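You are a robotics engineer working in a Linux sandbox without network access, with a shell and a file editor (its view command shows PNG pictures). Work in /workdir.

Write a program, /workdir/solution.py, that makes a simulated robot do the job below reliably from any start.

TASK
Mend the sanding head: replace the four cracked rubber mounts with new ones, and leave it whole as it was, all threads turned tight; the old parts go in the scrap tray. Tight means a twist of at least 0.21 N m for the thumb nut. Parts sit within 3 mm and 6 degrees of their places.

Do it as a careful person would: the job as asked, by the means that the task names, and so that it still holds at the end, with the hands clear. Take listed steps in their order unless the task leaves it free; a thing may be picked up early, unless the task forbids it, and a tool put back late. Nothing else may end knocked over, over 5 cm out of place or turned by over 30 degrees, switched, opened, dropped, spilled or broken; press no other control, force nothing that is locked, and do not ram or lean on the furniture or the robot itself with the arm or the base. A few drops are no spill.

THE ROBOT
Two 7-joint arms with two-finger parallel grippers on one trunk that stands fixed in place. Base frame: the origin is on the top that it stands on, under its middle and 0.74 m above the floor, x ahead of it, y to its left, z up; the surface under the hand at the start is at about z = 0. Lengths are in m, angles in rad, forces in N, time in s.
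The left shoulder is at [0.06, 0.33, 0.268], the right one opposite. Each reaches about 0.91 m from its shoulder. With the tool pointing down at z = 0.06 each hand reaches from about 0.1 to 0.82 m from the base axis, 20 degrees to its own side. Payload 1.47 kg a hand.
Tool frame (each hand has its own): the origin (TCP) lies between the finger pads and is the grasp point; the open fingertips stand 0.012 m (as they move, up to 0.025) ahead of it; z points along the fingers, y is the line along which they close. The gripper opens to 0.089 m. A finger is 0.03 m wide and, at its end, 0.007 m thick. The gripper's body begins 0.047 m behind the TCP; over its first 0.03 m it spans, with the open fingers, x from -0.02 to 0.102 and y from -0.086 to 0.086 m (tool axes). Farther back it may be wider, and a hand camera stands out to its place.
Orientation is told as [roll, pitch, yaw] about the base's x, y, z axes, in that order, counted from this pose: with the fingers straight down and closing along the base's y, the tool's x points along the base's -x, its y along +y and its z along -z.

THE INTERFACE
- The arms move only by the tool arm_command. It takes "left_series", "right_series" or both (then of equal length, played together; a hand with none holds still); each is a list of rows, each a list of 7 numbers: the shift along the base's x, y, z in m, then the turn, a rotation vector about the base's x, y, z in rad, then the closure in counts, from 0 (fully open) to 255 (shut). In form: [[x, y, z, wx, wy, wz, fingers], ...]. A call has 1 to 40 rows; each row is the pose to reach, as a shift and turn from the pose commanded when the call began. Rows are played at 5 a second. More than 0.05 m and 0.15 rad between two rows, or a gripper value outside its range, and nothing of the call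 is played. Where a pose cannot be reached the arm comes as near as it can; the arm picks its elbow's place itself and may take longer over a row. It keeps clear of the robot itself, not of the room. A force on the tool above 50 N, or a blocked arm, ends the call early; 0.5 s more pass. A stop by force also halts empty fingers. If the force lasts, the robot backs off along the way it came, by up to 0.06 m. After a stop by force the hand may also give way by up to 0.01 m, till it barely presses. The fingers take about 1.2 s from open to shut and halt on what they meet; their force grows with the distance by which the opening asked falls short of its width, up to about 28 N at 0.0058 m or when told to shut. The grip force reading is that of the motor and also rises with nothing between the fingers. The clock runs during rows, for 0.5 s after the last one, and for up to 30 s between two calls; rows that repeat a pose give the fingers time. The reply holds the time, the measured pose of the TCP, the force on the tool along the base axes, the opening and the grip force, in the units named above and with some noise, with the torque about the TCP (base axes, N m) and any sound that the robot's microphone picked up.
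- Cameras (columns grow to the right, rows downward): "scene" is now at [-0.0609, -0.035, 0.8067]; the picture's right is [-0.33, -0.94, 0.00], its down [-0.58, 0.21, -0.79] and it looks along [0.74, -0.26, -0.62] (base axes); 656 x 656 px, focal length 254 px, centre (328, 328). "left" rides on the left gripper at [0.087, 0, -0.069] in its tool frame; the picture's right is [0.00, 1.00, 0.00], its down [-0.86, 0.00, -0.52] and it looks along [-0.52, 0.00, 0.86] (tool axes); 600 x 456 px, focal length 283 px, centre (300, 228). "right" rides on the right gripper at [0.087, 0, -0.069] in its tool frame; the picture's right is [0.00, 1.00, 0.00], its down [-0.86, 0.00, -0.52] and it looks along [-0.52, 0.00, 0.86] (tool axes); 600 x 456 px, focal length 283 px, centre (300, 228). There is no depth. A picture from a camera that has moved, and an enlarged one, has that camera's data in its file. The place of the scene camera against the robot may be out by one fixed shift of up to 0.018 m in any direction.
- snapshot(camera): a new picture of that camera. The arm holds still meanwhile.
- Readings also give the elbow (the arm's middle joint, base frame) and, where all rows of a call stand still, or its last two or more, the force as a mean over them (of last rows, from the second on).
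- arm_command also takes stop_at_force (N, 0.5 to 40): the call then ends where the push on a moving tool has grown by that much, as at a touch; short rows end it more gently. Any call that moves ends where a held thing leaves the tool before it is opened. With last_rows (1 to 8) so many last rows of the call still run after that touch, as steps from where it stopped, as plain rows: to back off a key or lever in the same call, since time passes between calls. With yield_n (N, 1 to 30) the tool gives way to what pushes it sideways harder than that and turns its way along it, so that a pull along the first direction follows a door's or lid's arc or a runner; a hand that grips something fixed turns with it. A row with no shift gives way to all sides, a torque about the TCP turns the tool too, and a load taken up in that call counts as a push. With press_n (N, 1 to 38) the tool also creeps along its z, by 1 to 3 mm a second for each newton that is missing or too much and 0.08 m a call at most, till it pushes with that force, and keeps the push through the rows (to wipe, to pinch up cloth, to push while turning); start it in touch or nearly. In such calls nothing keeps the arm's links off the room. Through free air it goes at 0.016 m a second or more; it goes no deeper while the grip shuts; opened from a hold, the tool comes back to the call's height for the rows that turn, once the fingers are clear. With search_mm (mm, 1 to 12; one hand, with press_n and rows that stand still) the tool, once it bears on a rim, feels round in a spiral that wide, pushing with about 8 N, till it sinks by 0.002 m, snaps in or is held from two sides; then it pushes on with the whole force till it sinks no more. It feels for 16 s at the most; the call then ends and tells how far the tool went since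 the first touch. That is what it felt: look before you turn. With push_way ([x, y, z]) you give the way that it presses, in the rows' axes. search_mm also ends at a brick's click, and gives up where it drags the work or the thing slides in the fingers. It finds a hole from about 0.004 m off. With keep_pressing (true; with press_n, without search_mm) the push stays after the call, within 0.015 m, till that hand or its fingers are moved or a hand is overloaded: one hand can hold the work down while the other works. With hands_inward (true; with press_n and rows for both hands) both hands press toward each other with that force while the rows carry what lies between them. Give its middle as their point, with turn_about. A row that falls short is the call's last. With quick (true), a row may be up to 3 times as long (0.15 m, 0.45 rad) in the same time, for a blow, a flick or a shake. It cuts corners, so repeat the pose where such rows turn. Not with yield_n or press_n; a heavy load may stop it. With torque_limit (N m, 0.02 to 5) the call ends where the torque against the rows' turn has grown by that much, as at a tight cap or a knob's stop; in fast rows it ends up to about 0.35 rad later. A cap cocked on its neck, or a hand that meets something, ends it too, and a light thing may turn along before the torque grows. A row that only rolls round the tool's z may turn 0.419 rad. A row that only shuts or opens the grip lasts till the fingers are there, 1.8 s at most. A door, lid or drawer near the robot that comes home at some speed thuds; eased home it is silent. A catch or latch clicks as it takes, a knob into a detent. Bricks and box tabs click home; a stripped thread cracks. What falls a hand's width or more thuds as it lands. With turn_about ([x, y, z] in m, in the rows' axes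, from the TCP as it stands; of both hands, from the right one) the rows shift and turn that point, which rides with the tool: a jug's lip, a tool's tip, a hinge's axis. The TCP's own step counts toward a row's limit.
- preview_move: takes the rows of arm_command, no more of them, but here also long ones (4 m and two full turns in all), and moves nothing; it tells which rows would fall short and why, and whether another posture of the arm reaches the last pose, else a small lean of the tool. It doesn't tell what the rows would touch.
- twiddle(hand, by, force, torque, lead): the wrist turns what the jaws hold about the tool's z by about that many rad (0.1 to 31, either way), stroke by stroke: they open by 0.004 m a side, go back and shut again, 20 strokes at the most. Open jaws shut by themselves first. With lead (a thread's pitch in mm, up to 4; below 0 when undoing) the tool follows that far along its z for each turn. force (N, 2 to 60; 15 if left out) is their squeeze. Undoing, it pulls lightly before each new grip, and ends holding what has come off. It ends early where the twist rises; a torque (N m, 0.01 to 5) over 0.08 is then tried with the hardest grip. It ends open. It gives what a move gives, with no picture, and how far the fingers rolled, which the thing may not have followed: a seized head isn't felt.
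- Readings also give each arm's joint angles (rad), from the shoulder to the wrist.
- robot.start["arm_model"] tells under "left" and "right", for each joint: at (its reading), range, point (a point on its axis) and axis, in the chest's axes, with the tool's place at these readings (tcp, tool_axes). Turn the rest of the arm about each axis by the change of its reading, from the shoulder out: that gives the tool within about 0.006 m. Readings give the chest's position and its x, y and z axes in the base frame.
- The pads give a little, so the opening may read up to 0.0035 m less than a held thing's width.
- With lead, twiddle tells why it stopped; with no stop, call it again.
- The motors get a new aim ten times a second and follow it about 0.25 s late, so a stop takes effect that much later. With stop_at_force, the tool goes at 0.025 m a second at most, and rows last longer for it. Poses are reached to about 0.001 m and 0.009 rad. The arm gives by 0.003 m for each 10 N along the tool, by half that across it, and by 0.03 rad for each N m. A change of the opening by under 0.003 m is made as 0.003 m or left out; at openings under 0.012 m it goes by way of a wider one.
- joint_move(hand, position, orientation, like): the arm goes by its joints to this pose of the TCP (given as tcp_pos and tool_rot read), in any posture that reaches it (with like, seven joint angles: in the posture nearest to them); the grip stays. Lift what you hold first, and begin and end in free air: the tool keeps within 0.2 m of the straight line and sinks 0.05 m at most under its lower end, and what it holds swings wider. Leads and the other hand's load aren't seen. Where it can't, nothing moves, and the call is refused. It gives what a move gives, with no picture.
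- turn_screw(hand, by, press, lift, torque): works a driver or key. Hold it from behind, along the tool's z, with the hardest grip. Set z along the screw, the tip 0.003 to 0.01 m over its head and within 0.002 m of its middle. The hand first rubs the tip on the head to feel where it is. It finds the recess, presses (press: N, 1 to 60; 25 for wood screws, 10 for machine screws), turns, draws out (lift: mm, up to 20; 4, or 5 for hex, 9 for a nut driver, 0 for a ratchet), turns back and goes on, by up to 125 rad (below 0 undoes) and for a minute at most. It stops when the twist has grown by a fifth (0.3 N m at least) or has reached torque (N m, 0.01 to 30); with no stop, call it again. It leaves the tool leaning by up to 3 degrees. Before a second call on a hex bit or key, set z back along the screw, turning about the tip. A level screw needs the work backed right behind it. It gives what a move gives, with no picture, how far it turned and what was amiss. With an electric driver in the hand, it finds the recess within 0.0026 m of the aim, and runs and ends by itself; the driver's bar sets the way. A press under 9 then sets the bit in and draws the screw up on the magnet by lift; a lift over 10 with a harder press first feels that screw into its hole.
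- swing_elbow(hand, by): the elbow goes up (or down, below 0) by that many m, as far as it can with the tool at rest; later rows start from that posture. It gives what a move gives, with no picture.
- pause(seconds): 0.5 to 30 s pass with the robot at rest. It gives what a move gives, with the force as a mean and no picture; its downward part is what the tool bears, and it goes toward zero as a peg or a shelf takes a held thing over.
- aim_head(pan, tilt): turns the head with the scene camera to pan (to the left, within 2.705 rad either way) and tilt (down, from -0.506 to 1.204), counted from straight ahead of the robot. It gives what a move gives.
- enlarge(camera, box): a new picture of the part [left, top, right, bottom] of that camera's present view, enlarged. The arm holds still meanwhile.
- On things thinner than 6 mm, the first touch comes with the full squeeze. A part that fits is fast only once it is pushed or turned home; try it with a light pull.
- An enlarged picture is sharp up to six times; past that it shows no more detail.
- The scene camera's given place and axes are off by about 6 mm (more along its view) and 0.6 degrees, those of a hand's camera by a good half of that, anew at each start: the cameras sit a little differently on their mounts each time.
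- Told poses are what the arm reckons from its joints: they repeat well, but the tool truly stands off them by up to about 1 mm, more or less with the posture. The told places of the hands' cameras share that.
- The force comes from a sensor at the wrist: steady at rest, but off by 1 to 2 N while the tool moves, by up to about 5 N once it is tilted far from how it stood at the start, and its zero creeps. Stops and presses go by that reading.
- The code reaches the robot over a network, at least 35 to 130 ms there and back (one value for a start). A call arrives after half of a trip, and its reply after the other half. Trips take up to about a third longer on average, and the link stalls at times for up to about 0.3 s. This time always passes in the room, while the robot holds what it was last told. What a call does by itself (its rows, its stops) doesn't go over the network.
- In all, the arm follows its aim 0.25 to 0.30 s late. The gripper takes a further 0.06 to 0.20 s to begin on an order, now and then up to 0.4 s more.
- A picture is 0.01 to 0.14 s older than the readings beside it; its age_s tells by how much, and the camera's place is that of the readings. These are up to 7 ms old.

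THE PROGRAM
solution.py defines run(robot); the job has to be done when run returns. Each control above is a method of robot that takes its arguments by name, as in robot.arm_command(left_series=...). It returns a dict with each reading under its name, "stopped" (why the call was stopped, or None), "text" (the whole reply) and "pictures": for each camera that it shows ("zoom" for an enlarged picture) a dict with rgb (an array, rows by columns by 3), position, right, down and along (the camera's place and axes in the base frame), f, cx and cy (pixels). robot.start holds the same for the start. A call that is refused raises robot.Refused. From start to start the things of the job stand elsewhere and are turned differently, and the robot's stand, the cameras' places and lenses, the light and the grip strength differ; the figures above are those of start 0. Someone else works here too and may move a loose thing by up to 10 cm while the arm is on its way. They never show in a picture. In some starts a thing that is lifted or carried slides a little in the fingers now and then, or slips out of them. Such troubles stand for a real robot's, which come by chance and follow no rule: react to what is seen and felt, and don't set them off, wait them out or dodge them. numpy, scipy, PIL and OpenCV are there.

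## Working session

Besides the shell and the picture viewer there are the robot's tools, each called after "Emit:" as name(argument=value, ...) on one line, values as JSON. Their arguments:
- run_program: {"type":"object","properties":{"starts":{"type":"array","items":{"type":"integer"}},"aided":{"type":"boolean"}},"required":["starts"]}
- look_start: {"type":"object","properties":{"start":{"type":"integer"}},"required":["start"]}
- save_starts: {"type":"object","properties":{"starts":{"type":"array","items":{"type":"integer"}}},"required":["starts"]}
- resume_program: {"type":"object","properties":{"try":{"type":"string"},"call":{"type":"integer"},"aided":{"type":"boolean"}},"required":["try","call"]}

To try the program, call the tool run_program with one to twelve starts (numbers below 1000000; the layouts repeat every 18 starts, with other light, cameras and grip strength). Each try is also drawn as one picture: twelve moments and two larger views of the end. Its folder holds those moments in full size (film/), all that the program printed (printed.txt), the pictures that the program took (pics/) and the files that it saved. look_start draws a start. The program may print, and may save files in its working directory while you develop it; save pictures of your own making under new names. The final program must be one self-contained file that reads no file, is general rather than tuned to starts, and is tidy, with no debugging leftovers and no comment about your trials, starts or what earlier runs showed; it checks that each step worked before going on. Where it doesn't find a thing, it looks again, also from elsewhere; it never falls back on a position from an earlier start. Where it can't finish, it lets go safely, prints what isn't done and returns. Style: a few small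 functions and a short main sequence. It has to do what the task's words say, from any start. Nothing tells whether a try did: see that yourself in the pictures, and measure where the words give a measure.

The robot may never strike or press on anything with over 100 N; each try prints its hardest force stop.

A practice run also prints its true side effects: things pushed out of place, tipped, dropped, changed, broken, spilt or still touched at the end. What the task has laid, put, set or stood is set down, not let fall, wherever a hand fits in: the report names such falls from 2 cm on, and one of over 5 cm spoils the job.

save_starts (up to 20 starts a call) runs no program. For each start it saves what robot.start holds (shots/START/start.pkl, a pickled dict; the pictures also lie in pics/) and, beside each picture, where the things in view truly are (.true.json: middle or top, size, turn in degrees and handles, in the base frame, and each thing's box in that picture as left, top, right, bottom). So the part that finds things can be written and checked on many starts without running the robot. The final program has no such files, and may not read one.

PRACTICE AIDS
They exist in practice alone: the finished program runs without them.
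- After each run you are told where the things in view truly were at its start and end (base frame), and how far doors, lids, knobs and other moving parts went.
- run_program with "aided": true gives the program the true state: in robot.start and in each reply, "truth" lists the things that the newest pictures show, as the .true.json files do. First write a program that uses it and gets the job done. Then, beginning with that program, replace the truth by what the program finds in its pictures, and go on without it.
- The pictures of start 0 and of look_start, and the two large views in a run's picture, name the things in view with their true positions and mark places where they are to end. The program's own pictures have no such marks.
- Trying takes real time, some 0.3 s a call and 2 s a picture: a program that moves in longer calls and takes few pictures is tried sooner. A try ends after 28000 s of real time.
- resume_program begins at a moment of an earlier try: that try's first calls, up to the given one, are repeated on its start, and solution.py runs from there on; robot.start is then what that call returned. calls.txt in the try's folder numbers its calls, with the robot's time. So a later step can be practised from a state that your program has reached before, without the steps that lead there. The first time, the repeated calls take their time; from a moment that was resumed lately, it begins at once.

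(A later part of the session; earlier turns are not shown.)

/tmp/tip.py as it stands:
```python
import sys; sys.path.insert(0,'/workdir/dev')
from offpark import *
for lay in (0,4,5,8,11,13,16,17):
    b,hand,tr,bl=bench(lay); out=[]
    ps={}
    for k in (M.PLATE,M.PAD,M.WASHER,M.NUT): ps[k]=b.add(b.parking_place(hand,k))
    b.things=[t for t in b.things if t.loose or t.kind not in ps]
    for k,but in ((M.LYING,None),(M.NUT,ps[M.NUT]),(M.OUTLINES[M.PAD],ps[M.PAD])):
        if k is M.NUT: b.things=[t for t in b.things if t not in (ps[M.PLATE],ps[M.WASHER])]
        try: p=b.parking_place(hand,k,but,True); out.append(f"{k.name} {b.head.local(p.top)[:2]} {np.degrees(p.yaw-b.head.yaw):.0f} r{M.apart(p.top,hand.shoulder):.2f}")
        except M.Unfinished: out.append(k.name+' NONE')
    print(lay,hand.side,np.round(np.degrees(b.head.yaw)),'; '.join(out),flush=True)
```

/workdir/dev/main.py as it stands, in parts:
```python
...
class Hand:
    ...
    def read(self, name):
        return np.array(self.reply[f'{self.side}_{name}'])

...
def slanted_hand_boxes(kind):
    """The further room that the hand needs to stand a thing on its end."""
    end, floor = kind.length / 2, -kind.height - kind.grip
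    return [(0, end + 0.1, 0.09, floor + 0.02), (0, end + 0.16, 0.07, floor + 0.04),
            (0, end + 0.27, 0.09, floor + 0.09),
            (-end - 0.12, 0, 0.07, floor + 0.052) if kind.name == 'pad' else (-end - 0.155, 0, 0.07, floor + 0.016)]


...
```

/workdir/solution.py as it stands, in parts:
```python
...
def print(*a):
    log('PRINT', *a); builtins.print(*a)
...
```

```bash
cd /workdir && sed -i 's/(-end - 0.155, 0, 0.07, floor + 0.016)/(-end - 0.14, 0, 0.07, floor + 0.016)/' dev/main.py && sed -i 's/r{M.apart(p.top,hand.shoulder):.2f}")/r{M.apart(p.top,hand.shoulder):.2f} e{M.ease(hand,b.obstacles(but),p.top+k.grip*M.UP,p.yaw,M.laden_hand_boxes(k)+M.slanted_hand_boxes(k)):.3f}")/' /tmp/tip.py && python3 /tmp/tip.py; cp dev/main.py solution.py; python3 -c "
import ast,sys
src=open('/workdir/solution.py').read(); t=ast.parse(src)
import builtins
names={n.id for n in ast.walk(t) if isinstance(n,ast.Name) and isinstance(n.ctx,ast.Load)}
defs={n.id for n in ast.walk(t) if isinstance(n,ast.Name) and isinstance(n.ctx,ast.Store)}|{n.name for n in ast.walk(t) if isinstance(n,(ast.FunctionDef,ast.ClassDef,ast.ExceptHandler))}|{n.arg for n in ast.walk(t) if isinstance(n,ast.arg)}|{(a.asname or a.name) for n in ast.walk(t) if isinstance(n,(ast.Import,ast.ImportFrom)) for a in n.names}
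print('undefined',names-defs-set(dir(builtins)))
attrs={n.attr for n in ast.walk(t) if isinstance(n,ast.Attribute)}
print('unused',{n.name for n in ast.walk(t) if isinstance(n,ast.FunctionDef)}-names-attrs, {x for x in defs if x and x.isupper()}-names)"
```

```text
0 right -45.0 lying mount [-0.39  0.05] -25 r0.31 e0.027; nut [-0.43  0.05] -17 r0.31 e0.036; pad [ 0.15 -0.11] -102 r0.55 e0.022
4 right -45.0 lying mount [-0.06 -0.21] -108 r0.32 e0.004; nut [-0.51  0.11] 227 r0.39 e0.040; pad [-0.35  0.05] 203 r0.31 e0.035
5 right -45.0 lying mount [-0.01 -0.21] -109 r0.37 e0.005; nut [ 0.11 -0.19] 71 r0.49 e0.004; pad [-0.34  0.01] 199 r0.26 e0.026
8 right -45.0 lying mount [-0.54  0.08] -9 r0.35 e0.032; nut [-0.51  0.05] 222 r0.32 e0.027; pad [-0.36  0.01] 192 r0.27 e0.020
11 right -45.0 lying mount [-0.4  -0.01] -21 r0.25 e0.015; nut [-0.4  -0.01] -21 r0.25 e0.023; pad [-0.07 -0.13] -41 r0.33 e-0.021
13 right -45.0 lying mount [-0.35  0.02] -21 r0.27 e0.021; nut [-0.35  0.02] -21 r0.27 e0.029; pad NONE
16 right -45.0 lying mount [-0.13 -0.19] 132 r0.25 e-0.015; nut [-0.06 -0.19] 129 r0.33 e-0.001; pad [-0.34 -0.01] 199 r0.25 e0.020
17 right -45.0 lying mount [-0.54  0.12] -4 r0.41 e0.020; nut [ 0.05 -0.19] -54 r0.43 e-0.014; pad [-0.36  0.05] 203 r0.31 e0.035
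undefined set()
unused {'__init__', 'run'} {'STEP'}
```

Emit:
run_program(starts=[4014,4015,4016,4017,4018,4019,4020,4021,4022,4023,4024,4025], aided=false)

```text
start 4014: the program ran to its end; ended at 1465 s after 644 calls; force stops 0; side effects: none; picture: runs/060_start4014/film.png
truly, at the start (base frame, m): new rubber mount middle [0.39, -0.343, 0.028], turned -35.0 degrees; new rubber mount middle [0.416, -0.307, 0.028], turned -35.0 degrees; new rubber mount middle [0.442, -0.27, 0.028], turned -35.0 degrees; new rubber mount middle [0.469, -0.233, 0.028], turned -35.0 degrees; pad plate middle [0.506, -0.414, 0.109], turned -45.0 degrees; sanding pad middle [0.506, -0.414, 0.124], turned -45.0 degrees; cracked rubber mount middle [0.449, -0.383, 0.092], turned -45.0 degrees; cracked rubber mount middle [0.474, -0.357, 0.092], turned -45.0 degrees; cracked rubber mount middle [0.537, -0.47, 0.092], turned -45.0 degrees; scrap tray top [0.667, -0.493, 0.004], turned 127.0 degrees; spares block middle [0.413, -0.277, 0.008], turned -35.0 degrees; leaflet middle [0.743, -0.223, 0.133], turned -38.0 degrees; scrap tray middle [0.667, -0.493, 0.015], turned 127.0 degrees
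truly, at the end (base frame, m): new rubber mount middle [0.537, -0.47, 0.092], turned 60.0 degrees; new rubber mount middle [0.562, -0.445, 0.092], turned -73.0 degrees; new rubber mount middle [0.475, -0.357, 0.092], turned -60.0 degrees; new rubber mount middle [0.449, -0.383, 0.092], turned -89.0 degrees; pad plate middle [0.506, -0.414, 0.109], turned -45.0 degrees; sanding pad middle [0.506, -0.414, 0.124], turned 135.0 degrees; cracked rubber mount middle [0.655, -0.527, 0.022], turned -176.0 degrees; cracked rubber mount middle [0.703, -0.491, 0.022], turned -60.0 degrees; cracked rubber mount middle [0.631, -0.496, 0.022], turned 30.0 degrees; cracked rubber mount middle [0.679, -0.459, 0.022], turned -45.0 degrees; scrap tray top [0.667, -0.493, 0.004], turned 127.0 degrees; walnut panel middle [0.696, -0.682, 0.047], turned -45.0 degrees; scrap tray middle [0.667, -0.493, 0.015], turned 127.0 degrees; walnut panel middle [0.732, -0.647, 0.047], turned -45.0 degrees; cross bar middle [0.659, -0.734, 0.015], turned -45.0 degrees; cross bar middle [0.622, -0.771, 0.015], turned -45.0 degrees

start 4015: the program ran to its end; ended at 1137 s after 529 calls; force stops 0; side effects: none; picture: runs/060_start4015/film.png
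truly, at the start (base frame, m): new rubber mount middle [0.467, 0.289, 0.028], turned 52.0 degrees; new rubber mount middle [0.432, 0.317, 0.028], turned 52.0 degrees; new rubber mount middle [0.396, 0.345, 0.028], turned 52.0 degrees; new rubber mount middle [0.361, 0.372, 0.028], turned 52.0 degrees; pad plate middle [0.484, 0.435, 0.109], turned 45.0 degrees; sanding pad middle [0.484, 0.435, 0.124], turned 45.0 degrees; cracked rubber mount middle [0.453, 0.378, 0.092], turned 45.0 degrees; cracked rubber mount middle [0.428, 0.404, 0.092], turned 45.0 degrees; scrap tray top [0.656, 0.525, 0.004], turned 38.0 degrees; spares block middle [0.401, 0.315, 0.008], turned 52.0 degrees; leaflet middle [0.371, 0.578, 0.133], turned 46.0 degrees
truly, at the end (base frame, m): pad plate middle [0.485, 0.435, 0.109], turned 45.0 degrees; sanding pad middle [0.485, 0.435, 0.124], turned 45.0 degrees; cracked rubber mount middle [0.622, 0.537, 0.022], turned 135.0 degrees; cracked rubber mount middle [0.658, 0.489, 0.022], turned 120.0 degrees; cracked rubber mount middle [0.654, 0.563, 0.022], turned -31.0 degrees; cracked rubber mount middle [0.69, 0.515, 0.022], turned -30.0 degrees; scrap tray top [0.656, 0.525, 0.004], turned 38.0 degrees; scrap tray middle [0.656, 0.525, 0.015], turned 38.0 degrees; walnut panel middle [0.753, 0.626, 0.047], turned 45.0 degrees; cross bar middle [0.805, 0.588, 0.015], turned 45.0 degrees; cross bar middle [0.841, 0.552, 0.015], turned 45.0 degrees; panel rack middle [0.7, 0.679, 0.012], turned 45.0 degrees; leaflet middle [0.371, 0.578, 0.133], turned 46.0 degrees; spares block middle [0.402, 0.315, 0.008], turned 52.0 degrees

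start 4016: the program ran to its end; ended at 1221 s after 563 calls; force stops 0; side effects: none; picture: runs/060_start4016/film.png
truly, at the start (base frame, m): new rubber mount middle [0.54, 0.275, 0.028], turned 61.0 degrees; new rubber mount middle [0.501, 0.297, 0.028], turned 61.0 degrees; new rubber mount middle [0.462, 0.319, 0.028], turned 61.0 degrees; new rubber mount middle [0.422, 0.341, 0.028], turned 61.0 degrees; pad plate middle [0.484, 0.435, 0.109], turned 45.0 degrees; sanding pad middle [0.484, 0.435, 0.124], turned 45.0 degrees; cracked rubber mount middle [0.453, 0.378, 0.092], turned 45.0 degrees; cracked rubber mount middle [0.428, 0.404, 0.092], turned 45.0 degrees; scrap tray top [0.588, 0.56, 0.004], turned -82.0 degrees; spares block middle [0.472, 0.291, 0.008], turned 61.0 degrees
truly, at the end (base frame, m): pad plate middle [0.484, 0.435, 0.109], turned 45.0 degrees; sanding pad middle [0.484, 0.435, 0.124], turned 45.0 degrees; cracked rubber mount middle [0.615, 0.583, 0.022], turned -150.0 degrees; cracked rubber mount middle [0.555, 0.577, 0.022], turned 29.0 degrees; cracked rubber mount middle [0.62, 0.545, 0.022], turned -5.0 degrees; scrap tray middle [0.588, 0.56, 0.015], turned -82.0 degrees; walnut panel middle [0.718, 0.661, 0.047], turned 45.0 degrees; walnut panel middle [0.682, 0.697, 0.047], turned 45.0 degrees; spares block middle [0.472, 0.291, 0.008], turned 61.0 degrees; panel rack middle [0.7, 0.679, 0.012], turned 45.0 degrees; walnut panel middle [0.647, 0.732, 0.047], turned 45.0 degrees

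start 4017: the program ran to its end; ended at 1119 s after 523 calls; force stops 0; side effects: none; picture: runs/060_start4017/film.png
truly, at the start (base frame, m): new rubber mount middle [0.46, 0.228, 0.028], turned 34.0 degrees; new rubber mount middle [0.435, 0.265, 0.028], turned 34.0 degrees; new rubber mount middle [0.409, 0.303, 0.028], turned 34.0 degrees; new rubber mount middle [0.384, 0.34, 0.028], turned 34.0 degrees; pad plate middle [0.484, 0.435, 0.109], turned 45.0 degrees; sanding pad middle [0.484, 0.435, 0.124], turned 45.0 degrees; cracked rubber mount middle [0.453, 0.378, 0.092], turned 45.0 degrees; cracked rubber mount middle [0.428, 0.404, 0.092], turned 45.0 degrees; cracked rubber mount middle [0.515, 0.492, 0.092], turned 45.0 degrees; scrap tray top [0.6, 0.567, 0.004], turned 54.0 degrees; leaflet middle [0.301, 0.653, 0.133], turned 38.0 degrees; spares block middle [0.405, 0.273, 0.008], turned 34.0 degrees
truly, at the end (base frame, m): pad plate middle [0.485, 0.435, 0.109], turned 45.0 degrees; sanding pad middle [0.485, 0.435, 0.124], turned 45.0 degrees; cracked rubber mount middle [0.565, 0.569, 0.022], turned 150.0 degrees; cracked rubber mount middle [0.613, 0.534, 0.022], turned 150.0 degrees; cracked rubber mount middle [0.589, 0.601, 0.022], turned -15.0 degrees; cracked rubber mount middle [0.636, 0.566, 0.022], turned -15.0 degrees; scrap tray top [0.6, 0.567, 0.004], turned 54.0 degrees; scrap tray middle [0.6, 0.567, 0.015], turned 54.0 degrees; walnut panel middle [0.753, 0.626, 0.047], turned 45.0 degrees; walnut panel middle [0.718, 0.661, 0.047], turned 45.0 degrees; cross bar middle [0.805, 0.588, 0.015], turned 45.0 degrees; cross bar middle [0.841, 0.552, 0.015], turned 45.0 degrees; panel rack middle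 [0.7, 0.679, 0.012], turned 45.0 degrees; walnut panel middle [0.647, 0.732, 0.047], turned 45.0 degrees; spares block middle [0.406, 0.273, 0.008], turned 34.0 degrees; leaflet middle [0.301, 0.653, 0.133], turned 38.0 degrees

start 4018: the program ran to its end; ended at 1008 s after 433 calls; force stops 0; side effects: none; picture: runs/060_start4018/film.png
truly, at the start (base frame, m): new rubber mount middle [0.274, -0.42, 0.028], turned -47.0 degrees; new rubber mount middle [0.307, -0.389, 0.028], turned -47.0 degrees; new rubber mount middle [0.339, -0.359, 0.028], turned -47.0 degrees; new rubber mount middle [0.372, -0.328, 0.028], turned -47.0 degrees; pad plate middle [0.506, -0.414, 0.109], turned -45.0 degrees; sanding pad middle [0.506, -0.414, 0.124], turned -45.0 degrees; cracked rubber mount middle [0.449, -0.383, 0.092], turned -45.0 degrees; cracked rubber mount middle [0.474, -0.357, 0.092], turned -45.0 degrees; cracked rubber mount middle [0.537, -0.47, 0.092], turned -45.0 degrees; cracked rubber mount middle [0.562, -0.445, 0.092], turned -45.0 degrees; scrap tray top [0.61, -0.56, 0.004], turned -40.0 degrees; spares block middle [0.309, -0.359, 0.008], turned -47.0 degrees; leaflet middle [0.757, -0.207, 0.133], turned -49.0 degrees; scrap tray middle [0.61, -0.56, 0.015], turned -40.0 degrees; leaflet middle [0.529, 0.077, 0.811], turned -45.0 degrees
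truly, at the end (base frame, m): new rubber mount middle [0.537, -0.47, 0.092], turned -45.0 degrees; new rubber mount middle [0.449, -0.383, 0.092], turned -45.0 degrees; new rubber mount middle [0.562, -0.445, 0.092], turned -45.0 degrees; new rubber mount middle [0.474, -0.357, 0.092], turned -120.0 degrees; pad plate middle [0.506, -0.414, 0.109], turned -45.0 degrees; sanding pad middle [0.506, -0.414, 0.124], turned -45.0 degrees; cracked rubber mount middle [0.614, -0.524, 0.022], turned 45.0 degrees; cracked rubber mount middle [0.575, -0.57, 0.022], turned 58.0 degrees; cracked rubber mount middle [0.644, -0.55, 0.022], turned -45.0 degrees; cracked rubber mount middle [0.606, -0.596, 0.022], turned -56.0 degrees; scrap tray top [0.61, -0.56, 0.004], turned -40.0 degrees; scrap tray middle [0.61, -0.56, 0.015], turned -40.0 degrees; walnut panel middle [0.696, -0.682, 0.047], turned -45.0 degrees; walnut panel middle [0.732, -0.647, 0.047], turned -45.0 degrees; cross bar middle [0.659, -0.734, 0.015], turned -45.0 degrees; cross bar middle [0.622, -0.771, 0.015], turned -45.0 degrees

start 4019: the program ran to its end; ended at 1083 s after 431 calls; force stops 0; side effects: none; picture: runs/060_start4019/film.png
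truly, at the start (base frame, m): new rubber mount middle [0.351, -0.393, 0.028], turned -40.0 degrees; new rubber mount middle [0.38, -0.359, 0.028], turned -40.0 degrees; new rubber mount middle [0.409, -0.325, 0.028], turned -40.0 degrees; new rubber mount middle [0.438, -0.291, 0.028], turned -40.0 degrees; pad plate middle [0.506, -0.414, 0.109], turned -45.0 degrees; sanding pad middle [0.506, -0.414, 0.124], turned -45.0 degrees; cracked rubber mount middle [0.449, -0.383, 0.092], turned -45.0 degrees; cracked rubber mount middle [0.537, -0.47, 0.092], turned -45.0 degrees; scrap tray top [0.617, -0.55, 0.004], turned -52.0 degrees; leaflet middle [0.705, -0.258, 0.133], turned -47.0 degrees; spares block middle [0.379, -0.329, 0.008], turned -40.0 degrees
truly, at the end (base frame, m): new rubber mount middle [0.449, -0.383, 0.092], turned -45.0 degrees; new rubber mount middle [0.563, -0.445, 0.092], turned -135.0 degrees; new rubber mount middle [0.536, -0.471, 0.092], turned 46.0 degrees; pad plate middle [0.506, -0.414, 0.109], turned -45.0 degrees; sanding pad middle [0.506, -0.414, 0.124], turned -45.0 degrees; cracked rubber mount middle [0.628, -0.517, 0.022], turned 45.0 degrees; cracked rubber mount middle [0.581, -0.553, 0.022], turned 45.0 degrees; cracked rubber mount middle [0.654, -0.547, 0.022], turned -165.0 degrees; cracked rubber mount middle [0.607, -0.585, 0.022], turned -165.0 degrees; scrap tray top [0.617, -0.55, 0.004], turned -52.0 degrees; scrap tray middle [0.617, -0.55, 0.015], turned -52.0 degrees; walnut panel middle [0.696, -0.682, 0.047], turned -45.0 degrees; walnut panel middle [0.732, -0.647, 0.047], turned -45.0 degrees; cross bar middle [0.659, -0.734, 0.015], turned -45.0 degrees; cross bar middle [0.622, -0.771, 0.015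], turned -45.0 degrees; walnut panel middle [0.767, -0.612, 0.047], turned -45.0 degrees

start 4020: the program ran to its end; ended at 1177 s after 532 calls; force stops 0; side effects: none; picture: runs/060_start4020/film.png
truly, at the start (base frame, m): new rubber mount middle [0.495, 0.246, 0.028], turned 46.0 degrees; new rubber mount middle [0.463, 0.277, 0.028], turned 46.0 degrees; new rubber mount middle [0.43, 0.308, 0.028], turned 46.0 degrees; new rubber mount middle [0.398, 0.339, 0.028], turned 46.0 degrees; pad plate middle [0.484, 0.435, 0.109], turned 45.0 degrees; sanding pad middle [0.484, 0.435, 0.124], turned 45.0 degrees; cracked rubber mount middle [0.453, 0.378, 0.092], turned 45.0 degrees; cracked rubber mount middle [0.428, 0.404, 0.092], turned 45.0 degrees; cracked rubber mount middle [0.515, 0.492, 0.092], turned 45.0 degrees; scrap tray top [0.634, 0.426, 0.004], turned -22.0 degrees; leaflet middle [0.327, 0.689, 0.133], turned 59.0 degrees; leaflet middle [-0.006, 0.459, 0.811], turned 45.0 degrees
truly, at the end (base frame, m): pad plate middle [0.485, 0.435, 0.109], turned 45.0 degrees; sanding pad middle [0.485, 0.435, 0.124], turned 45.0 degrees; scrap tray middle [0.635, 0.426, 0.015], turned -22.0 degrees; walnut panel middle [0.682, 0.697, 0.047], turned 45.0 degrees; panel rack middle [0.7, 0.679, 0.012], turned 45.0 degrees; walnut panel middle [0.647, 0.732, 0.047], turned 45.0 degrees; spares block middle [0.433, 0.279, 0.008], turned 47.0 degrees; leaflet middle [0.327, 0.689, 0.133], turned 59.0 degrees

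start 4021: the program ran to its end; ended at 1150 s after 535 calls; force stops 0; side effects: none; picture: runs/060_start4021/film.png
truly, at the start (base frame, m): new rubber mount middle [0.492, 0.23, 0.028], turned 48.0 degrees; new rubber mount middle [0.458, 0.26, 0.028], turned 48.0 degrees; new rubber mount middle [0.425, 0.29, 0.028], turned 48.0 degrees; new rubber mount middle [0.391, 0.32, 0.028], turned 48.0 degrees; pad plate middle [0.484, 0.435, 0.109], turned 45.0 degrees; sanding pad middle [0.484, 0.435, 0.124], turned 45.0 degrees; cracked rubber mount middle [0.453, 0.378, 0.092], turned 45.0 degrees; cracked rubber mount middle [0.428, 0.404, 0.092], turned 45.0 degrees; scrap tray top [0.554, 0.579, 0.004], turned -98.0 degrees; scrap tray middle [0.554, 0.579, 0.015], turned -98.0 degrees; leaflet middle [0.273, 0.698, 0.133], turned 40.0 degrees; spares block middle [0.428, 0.261, 0.008], turned 48.0 degrees; walnut panel middle [0.682, 0.697, 0.047], turned 45.0 degrees; walnut panel middle [0.647, 0.732, 0.047], turned 45.0 degrees; walnut panel middle [0.718, 0.661, 0.047], turned 45.0 degrees; walnut panel middle [0.753, 0.626, 0.047], turned 45.0 degrees
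truly, at the end (base frame, m): pad plate middle [0.485, 0.435, 0.109], turned 45.0 degrees; sanding pad middle [0.485, 0.435, 0.124], turned 45.0 degrees; cracked rubber mount middle [0.52, 0.563, 0.022], turned -15.0 degrees; cracked rubber mount middle [0.58, 0.555, 0.022], turned 30.0 degrees; cracked rubber mount middle [0.585, 0.595, 0.022], turned 0.0 degrees; scrap tray top [0.554, 0.579, 0.004], turned -98.0 degrees; walnut panel middle [0.753, 0.626, 0.047], turned 45.0 degrees; scrap tray middle [0.554, 0.579, 0.015], turned -98.0 degrees; walnut panel middle [0.718, 0.661, 0.047], turned 45.0 degrees; cross bar middle [0.805, 0.588, 0.015], turned 45.0 degrees; cross bar middle [0.841, 0.552, 0.015], turned 45.0 degrees; panel rack middle [0.7, 0.679, 0.012], turned 45.0 degrees; spares block middle [0.428, 0.261, 0.008], turned 48.0 degrees

start 4022: the program ran to its end; ended at 1089 s after 463 calls; force stops 0; side effects: none; picture: runs/060_start4022/film.png
truly, at the start (base frame, m): new rubber mount middle [0.378, -0.437, 0.028], turned -36.0 degrees; new rubber mount middle [0.404, -0.401, 0.028], turned -36.0 degrees; new rubber mount middle [0.431, -0.364, 0.028], turned -36.0 degrees; new rubber mount middle [0.457, -0.328, 0.028], turned -36.0 degrees; pad plate middle [0.541, -0.449, 0.109], turned -45.0 degrees; sanding pad middle [0.541, -0.449, 0.124], turned -45.0 degrees; cracked rubber mount middle [0.484, -0.418, 0.092], turned -45.0 degrees; cracked rubber mount middle [0.572, -0.506, 0.092], turned -45.0 degrees; scrap tray top [0.46, -0.563, 0.004], turned -124.0 degrees; scrap tray middle [0.46, -0.563, 0.015], turned -124.0 degrees; spares block middle [0.401, -0.371, 0.008], turned -36.0 degrees; leaflet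 middle [0.699, -0.292, 0.133], turned -48.0 degrees; leaflet middle [0.565, 0.042, 0.811], turned -45.0 degrees
truly, at the end (base frame, m): new rubber mount middle [0.572, -0.505, 0.092], turned -44.0 degrees; new rubber mount middle [0.51, -0.393, 0.092], turned -73.0 degrees; new rubber mount middle [0.484, -0.418, 0.092], turned 60.0 degrees; pad plate middle [0.541, -0.449, 0.109], turned -45.0 degrees; sanding pad middle [0.541, -0.449, 0.124], turned -45.0 degrees; cracked rubber mount middle [0.424, -0.562, 0.022], turned -30.0 degrees; cracked rubber mount middle [0.474, -0.596, 0.022], turned -30.0 degrees; cracked rubber mount middle [0.446, -0.529, 0.022], turned -30.0 degrees; cracked rubber mount middle [0.497, -0.563, 0.022], turned -30.0 degrees; scrap tray top [0.46, -0.563, 0.004], turned -124.0 degrees; scrap tray middle [0.46, -0.563, 0.015], turned -124.0 degrees; walnut panel middle [0.732, -0.718, 0.047], turned -45.0 degrees; walnut panel middle [0.767, -0.682, 0.047], turned -45.0 degrees; cross bar middle [0.694, -0.769, 0.015], turned -45.0 degrees; cross bar middle [0.658, -0.806, 0.015], turned -45.0 degrees; walnut panel middle [0.803, -0.647, 0.047], turned -45.0 degrees

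start 4023: the program ran to its end; ended at 1191 s after 530 calls; force stops 0; side effects: none; picture: runs/060_start4023/film.png
truly, at the start (base frame, m): new rubber mount middle [0.494, 0.241, 0.028], turned 46.0 degrees; new rubber mount middle [0.462, 0.273, 0.028], turned 46.0 degrees; new rubber mount middle [0.429, 0.304, 0.028], turned 46.0 degrees; new rubber mount middle [0.397, 0.335, 0.028], turned 46.0 degrees; pad plate middle [0.484, 0.435, 0.109], turned 45.0 degrees; sanding pad middle [0.484, 0.435, 0.124], turned 45.0 degrees; cracked rubber mount middle [0.453, 0.378, 0.092], turned 45.0 degrees; cracked rubber mount middle [0.428, 0.404, 0.092], turned 45.0 degrees; cracked rubber mount middle [0.515, 0.492, 0.092], turned 45.0 degrees; scrap tray top [0.589, 0.58, 0.004], turned 54.0 degrees; leaflet middle [0.333, 0.609, 0.133], turned 42.0 degrees; light switch rocker middle [0.294, 0.908, 0.453], turned to 7.0 degrees (shut -7.0, open 7.0); scrap tray middle [0.589, 0.58, 0.015], turned 54.0 degrees; spares block middle [0.431, 0.274, 0.008], turned 46.0 degrees
truly, at the end (base frame, m): pad plate middle [0.485, 0.435, 0.109], turned 45.0 degrees; sanding pad middle [0.485, 0.435, 0.124], turned 45.0 degrees; cracked rubber mount middle [0.552, 0.582, 0.022], turned 45.0 degrees; cracked rubber mount middle [0.601, 0.546, 0.022], turned 150.0 degrees; cracked rubber mount middle [0.576, 0.614, 0.022], turned 45.0 degrees; cracked rubber mount middle [0.624, 0.579, 0.022], turned -15.0 degrees; scrap tray top [0.589, 0.58, 0.004], turned 54.0 degrees; scrap tray middle [0.589, 0.58, 0.015], turned 54.0 degrees; walnut panel middle [0.718, 0.661, 0.047], turned 45.0 degrees; walnut panel middle [0.682, 0.697, 0.047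], turned 45.0 degrees; panel rack middle [0.7, 0.679, 0.012], turned 45.0 degrees; walnut panel middle [0.647, 0.732, 0.047], turned 45.0 degrees; spares block middle [0.432, 0.274, 0.008], turned 46.0 degrees; leaflet middle [0.333, 0.609, 0.133], turned 42.0 degrees
truly, parts that move: light switch rocker turns from -7 (shut) to 7 (open) degrees: 7 at the start, 7 to 7 on the way, 7 at the end

start 4024: the program ran to its end; ended at 1195 s after 551 calls; force stops 0; side effects: none; picture: runs/060_start4024/film.png
truly, at the start (base frame, m): new rubber mount middle [0.513, 0.248, 0.028], turned 56.0 degrees; new rubber mount middle [0.475, 0.273, 0.028], turned 56.0 degrees; new rubber mount middle [0.438, 0.298, 0.028], turned 56.0 degrees; new rubber mount middle [0.4, 0.323, 0.028], turned 56.0 degrees; pad plate middle [0.484, 0.435, 0.109], turned 45.0 degrees; sanding pad middle [0.484, 0.435, 0.124], turned 45.0 degrees; cracked rubber mount middle [0.453, 0.378, 0.092], turned 45.0 degrees; cracked rubber mount middle [0.428, 0.404, 0.092], turned 45.0 degrees; cracked rubber mount middle [0.541, 0.466, 0.092], turned 45.0 degrees; scrap tray top [0.65, 0.52, 0.004], turned 39.0 degrees; spares block middle [0.445, 0.269, 0.008], turned 56.0 degrees; leaflet middle [0.314, 0.652, 0.133], turned 45.0 degrees
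truly, at the end (base frame, m): pad plate middle [0.484, 0.435, 0.109], turned 45.0 degrees; sanding pad middle [0.484, 0.435, 0.124], turned 45.0 degrees; cracked rubber mount middle [0.616, 0.531, 0.022], turned 135.0 degrees; cracked rubber mount middle [0.654, 0.485, 0.022], turned 135.0 degrees; cracked rubber mount middle [0.647, 0.557, 0.022], turned -15.0 degrees; cracked rubber mount middle [0.684, 0.511, 0.022], turned -43.0 degrees; scrap tray top [0.65, 0.52, 0.004], turned 39.0 degrees; scrap tray middle [0.65, 0.52, 0.015], turned 39.0 degrees; walnut panel middle [0.753, 0.626, 0.047], turned 45.0 degrees; walnut panel middle [0.718, 0.661, 0.047], turned 45.0 degrees; cross bar middle [0.805, 0.588, 0.015], turned 45.0 degrees; cross bar middle [0.841, 0.552, 0.015], turned 45.0 degrees; panel rack middle [0.7, 0.679, 0.012], turned 45.0 degrees; spares block middle [0.446, 0.269, 0.008], turned 56.0 degrees; leaflet middle [0.314, 0.652, 0.133], turned 45.0 degrees

start 4025: the program ran to its end; ended at 1237 s after 507 calls; force stops 0; side effects: none; picture: runs/060_start4025/film.png
truly, at the start (base frame, m): new rubber mount middle [0.353, -0.331, 0.028], turned -45.0 degrees; new rubber mount middle [0.385, -0.299, 0.028], turned -45.0 degrees; new rubber mount middle [0.416, -0.267, 0.028], turned -45.0 degrees; new rubber mount middle [0.448, -0.236, 0.028], turned -45.0 degrees; pad plate middle [0.506, -0.414, 0.109], turned -45.0 degrees; sanding pad middle [0.506, -0.414, 0.124], turned -45.0 degrees; cracked rubber mount middle [0.449, -0.383, 0.092], turned -45.0 degrees; scrap tray top [0.593, -0.554, 0.004], turned 147.0 degrees; leaflet middle [0.693, -0.246, 0.133], turned -46.0 degrees; scrap tray middle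 [0.593, -0.554, 0.015], turned 147.0 degrees; spares block middle [0.386, -0.269, 0.008], turned -45.0 degrees
truly, at the end (base frame, m): new rubber mount middle [0.449, -0.383, 0.092], turned -45.0 degrees; new rubber mount middle [0.563, -0.445, 0.092], turned 137.0 degrees; new rubber mount middle [0.537, -0.47, 0.092], turned -56.0 degrees; pad plate middle [0.506, -0.414, 0.109], turned -45.0 degrees; sanding pad middle [0.506, -0.414, 0.124], turned -45.0 degrees; cracked rubber mount middle [0.593, -0.518, 0.022], turned 60.0 degrees; cracked rubber mount middle [0.559, -0.569, 0.022], turned 60.0 degrees; cracked rubber mount middle [0.626, -0.541, 0.022], turned 39.0 degrees; cracked rubber mount middle [0.593, -0.591, 0.022], turned -30.0 degrees; scrap tray top [0.593, -0.554, 0.004], turned 147.0 degrees; scrap tray middle [0.593, -0.554, 0.015], turned 147.0 degrees; walnut panel middle [0.696, -0.682, 0.047], turned -45.0 degrees; walnut panel middle [0.732, -0.647, 0.047], turned -45.0 degrees; cross bar middle [0.659, -0.734, 0.015], turned -45.0 degrees; cross bar middle [0.622, -0.771, 0.015], turned -45.0 degrees; walnut panel middle [0.767, -0.612, 0.047], turned -45.0 degrees
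```

```bash
cd /workdir; cmp dev/main.py solution.py && echo same; ls runs/060_start4014; head -c 1500 runs/060_start4014/calls.txt; echo; for d in runs/060_*; do echo "$d printed: $(wc -c < $d/printed.txt)"; done
```

```text
same
calls.txt
film
film.png
pics
printed.txt
solution.py
1 2.0 s arm_command
2 3.2 s arm_command
3 8.2 s arm_command
4 9.3 s pause
5 9.3 s snapshot
6 11.6 s arm_command
7 12.7 s pause
8 12.8 s snapshot
9 15.8 s arm_command
10 16.9 s pause
11 16.9 s snapshot
12 20.0 s arm_command
13 21.0 s pause
14 21.1 s snapshot
15 22.5 s arm_command
16 23.6 s pause
17 23.6 s snapshot
18 25.3 s arm_command
19 26.4 s pause
20 26.5 s snapshot
21 29.7 s arm_command
22 30.8 s pause
23 30.8 s snapshot
24 33.9 s arm_command
25 35.0 s pause
26 35.0 s snapshot
27 38.2 s arm_command
28 39.3 s pause
29 39.4 s enlarge
30 43.2 s arm_command
31 44.3 s pause
32 44.4 s enlarge
33 47.8 s arm_command
34 48.9 s pause
35 49.0 s enlarge
36 50.8 s arm_command
37 51.9 s pause
38 52.0 s enlarge
39 55.7 s arm_command
40 56.7 s arm_command
41 57.9 s arm_command
42 61.1 s arm_command
43 63.2 s arm_command
44 64.7 s arm_command
45 65.7 s arm_command
46 67.4 s arm_command
47 68.8 s arm_command
48 72.6 s arm_command
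49 73.7 s arm_command
50 75.1 s arm_command
51 76.1 s arm_command
52 77.5 s arm_command
53 79.1 s arm_command
54 80.5 s arm_command
55 82.0 s arm_command
56 84.0 s arm_command
57 86.2 s arm_command
58 151.9 s twiddle
59 152.7 s arm_command
60 154.1 s arm_command
61 155.5 s arm_command
62 157.1 s arm_command
63 159.0 s arm_command
64 164.0 s arm_command
65 166.2 s arm_command
66 232.5 s twiddle
67 233.3 s arm_command
68 234.7 s arm_command
69 236.1 s arm_command
70 237.7 s arm_command
71 239.7 s arm_command
72 244.7 s arm_command
73 246.9 s arm_command
74 269.9 s t
runs/060_start4014 printed: 0
runs/060_start4015 printed: 0
runs/060_start4016 printed: 0
runs/060_start4017 printed: 0
runs/060_start4018 printed: 0
runs/060_start4019 printed: 0
runs/060_start4020 printed: 0
runs/060_start4021 printed: 0
runs/060_start4022 printed: 0
runs/060_start4023 printed: 0
runs/060_start4024 printed: 0
runs/060_start4025 printed: 0
```

View /workdir/runs/060_start4014/film.png

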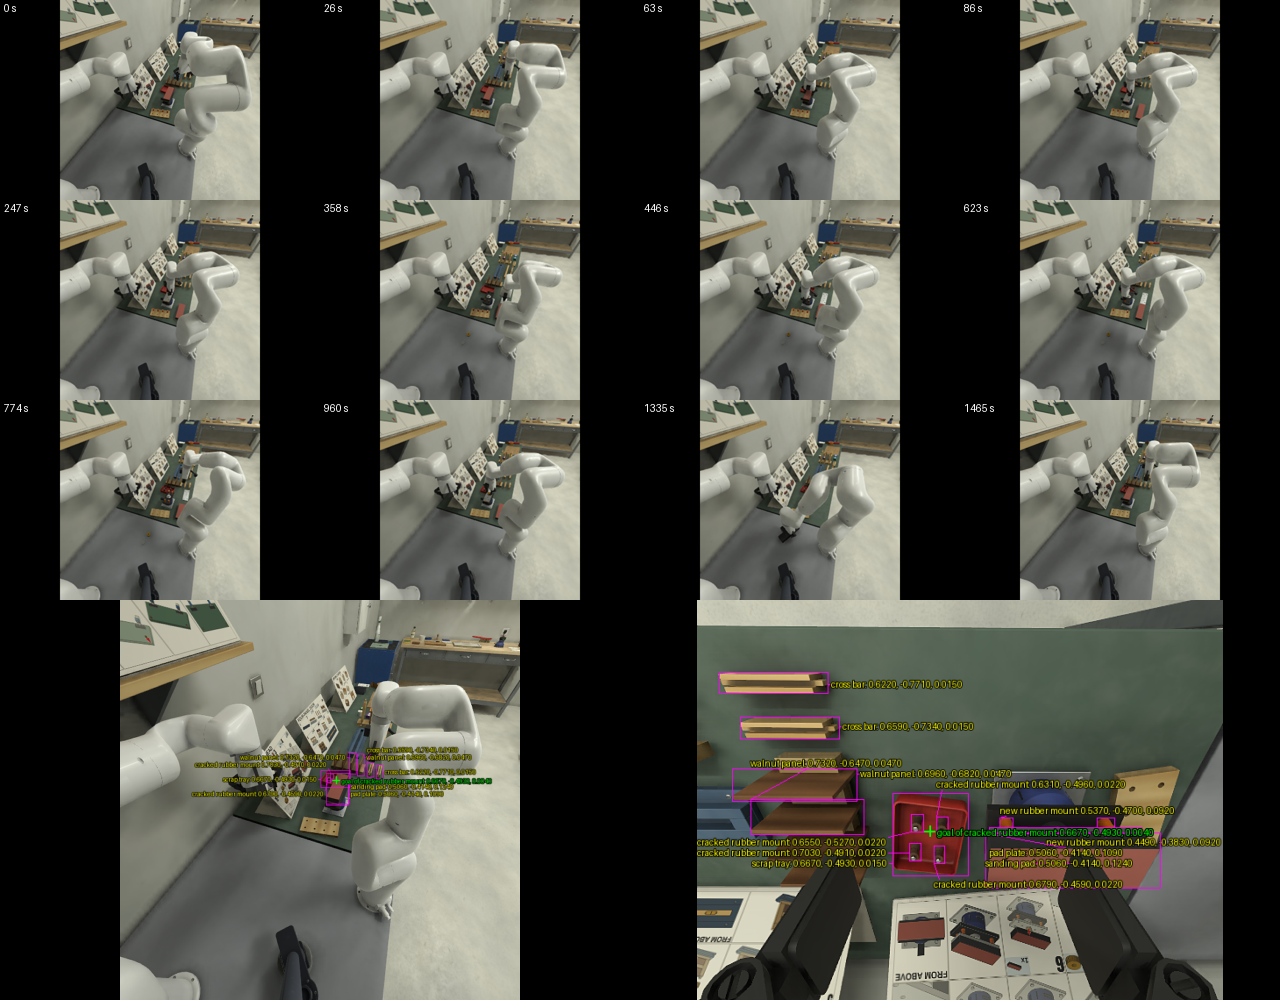

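```bash
cd /workdir && cat > /tmp/ends.py <<'P'
import cv2,glob,sys,numpy as np
ims=[]
for d in sorted(glob.glob(f'runs/{sys.argv[1]}_*')):
    im=cv2.imread(d+'/film.png')[600:,697:1223]; im=cv2.resize(im,(440,335),interpolation=cv2.INTER_AREA)
    cv2.putText(im,d[-4:],(4,22),0,.8,(255,255,255),2); ims.append(im)
while len(ims)%4: ims.append(ims[0]*0)
cv2.imwrite('/tmp/ends.png',np.vstack([np.hstack(ims[i:i+4]) for i in range(0,len(ims),4)]))
P
python3 /tmp/ends.py 060
cat > /tmp/seq.py <<'P'
import cv2,glob,sys,numpy as np
ims=[]
for a in sys.argv[1:]:
    run,rng=a.split(':'); lo,hi=map(int,rng.split('-'))
    fs=[f for f in sorted(glob.glob(f'runs/{run}/pics/*.png'),key=lambda f:int(f.split('/')[-1].split('_')[0])) if '/000_' not in f]
    for i,f in list(enumerate(fs))[lo:hi]:
        im=cv2.resize(cv2.imread(f),(150,114),interpolation=cv2.INTER_AREA); cv2.putText(im,f'{run[-4:]}:{i}',(2,12),0,.42,(0,255,255),1); ims.append(im)
    while len(ims)%11: ims.append(ims[0]*0)
cv2.imwrite('/tmp/m.png',np.vstack([np.hstack(ims[i:i+11]) for i in range(0,len(ims),11)]))
P
for d in runs/060_*; do echo "$d pics $(ls $d/pics/*.png | grep -v /000_ | wc -l) wide $(ls $d/pics/*.png | grep -v '/000_\|zoom' | wc -l) twiddles $(grep -c twiddle $d/calls.txt)"; done; python3 /tmp/seq.py 060_start4014:8-200
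```

```text
runs/060_start4014 pics 59 wide 13 twiddles 16
runs/060_start4015 pics 34 wide 10 twiddles 16
runs/060_start4016 pics 40 wide 11 twiddles 16
runs/060_start4017 pics 34 wide 10 twiddles 16
runs/060_start4018 pics 35 wide 10 twiddles 16
runs/060_start4019 pics 34 wide 10 twiddles 16
runs/060_start4020 pics 34 wide 10 twiddles 16
runs/060_start4021 pics 34 wide 10 twiddles 16
runs/060_start4022 pics 38 wide 10 twiddles 16
runs/060_start4023 pics 34 wide 10 twiddles 16
runs/060_start4024 pics 38 wide 10 twiddles 16
runs/060_start4025 pics 44 wide 11 twiddles 16
```

View /tmp/ends.png

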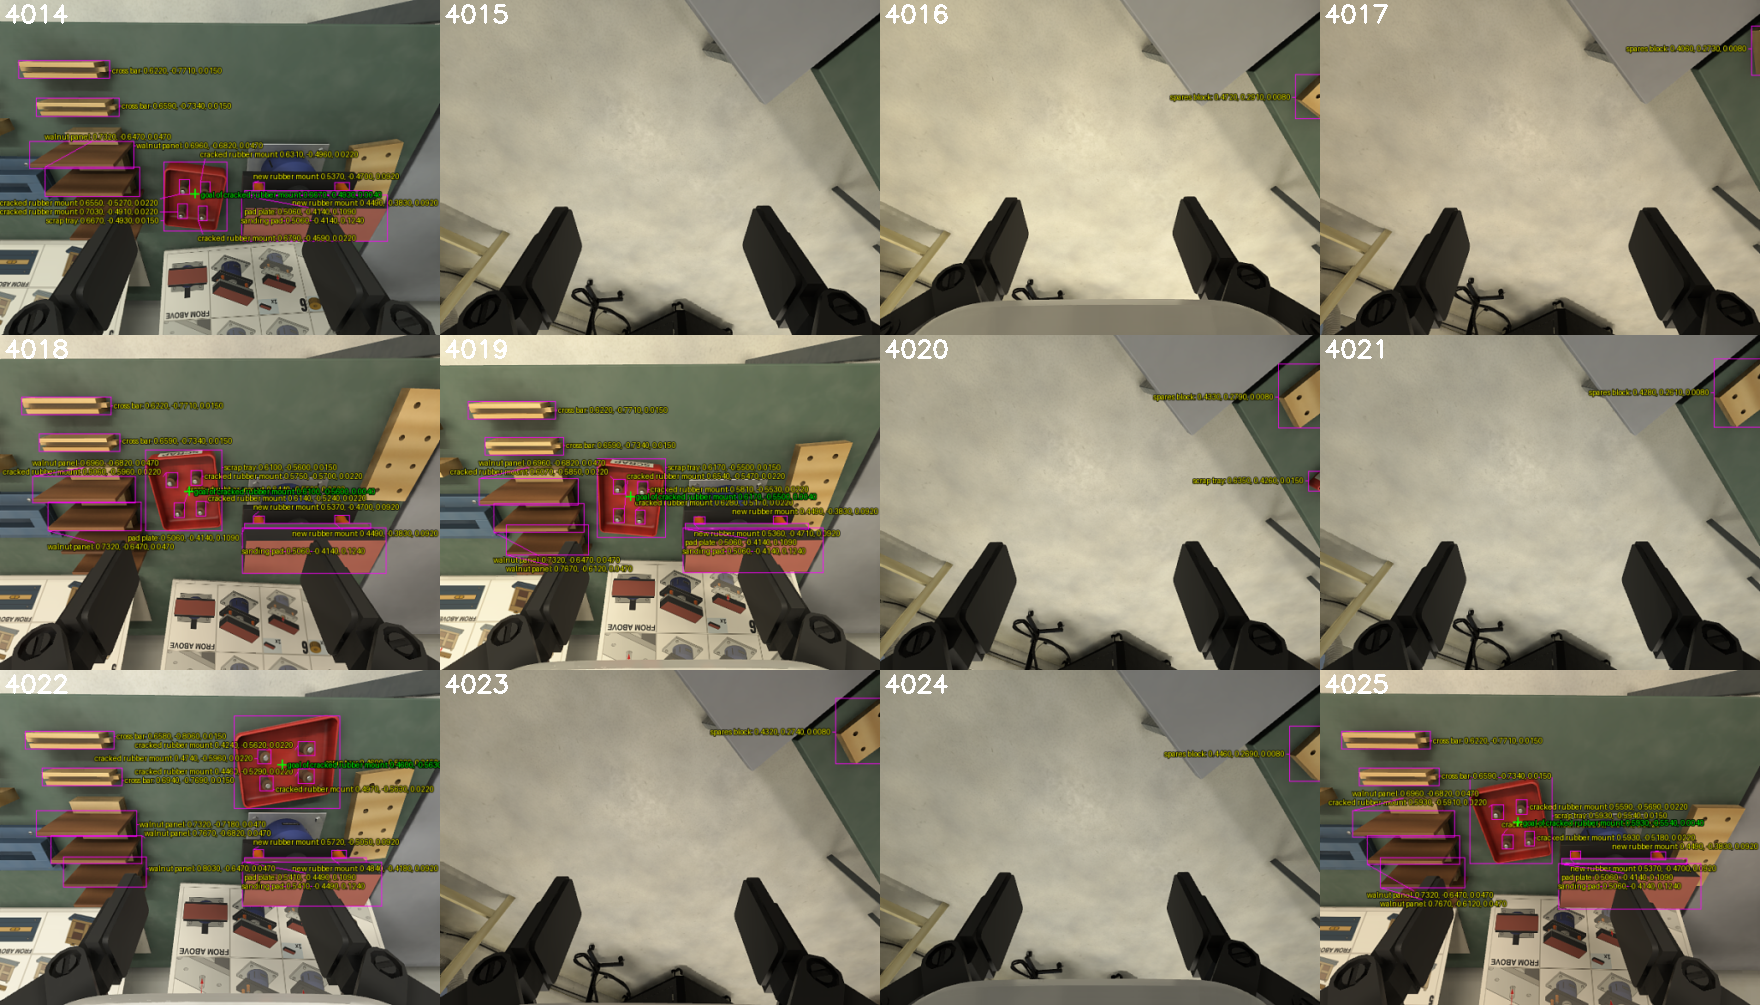

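View /tmp/m.png

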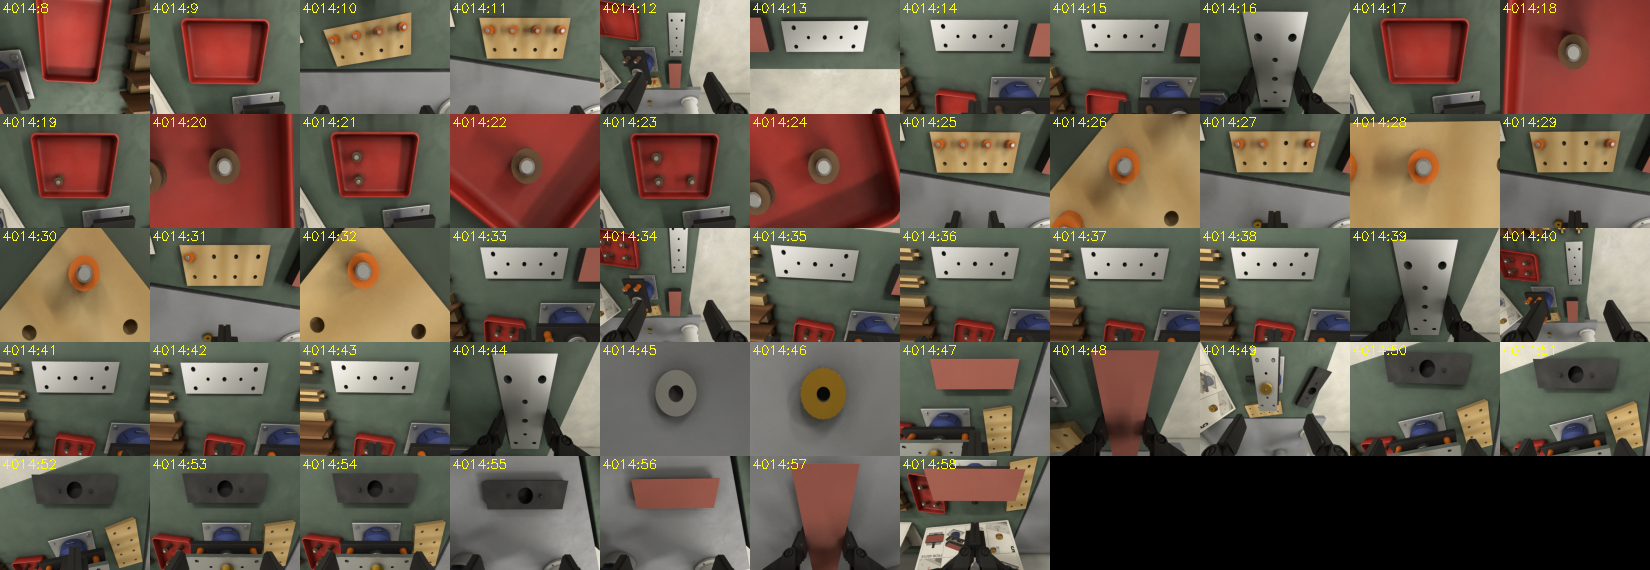

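```bash
cd /workdir && python3 /tmp/seq.py 060_start4016:8-200 060_start4022:8-200 060_start4024:8-200 060_start4025:8-200; cat > /tmp/last.py <<'P'
import cv2,glob,sys,numpy as np
ims=[]
for s in sys.argv[2:]:
    d=f'runs/{sys.argv[1]}_start{s}'
    fs=[f for f in sorted(glob.glob(d+'/pics/*.png'),key=lambda f:int(f.split('/')[-1].split('_')[0])) if '/000_' not in f]
    im=cv2.resize(cv2.imread(fs[-1]),(400,304),interpolation=cv2.INTER_AREA); cv2.putText(im,s,(4,22),0,.8,(0,255,255),2); ims.append(im)
while len(ims)%4: ims.append(ims[0]*0)
cv2.imwrite('/tmp/ends.png',np.vstack([np.hstack(ims[i:i+4]) for i in range(0,len(ims),4)]))
P
python3 /tmp/last.py 060 4015 4016 4017 4020 4021 4023 4024; ls runs/060_start4020/film
```

```text
00_0s.png
01_22s.png
02_55s.png
03_79s.png
04_101s.png
05_205s.png
06_386s.png
07_481s.png
08_598s.png
09_738s.png
10_1012s.png
11_1177s.png
```

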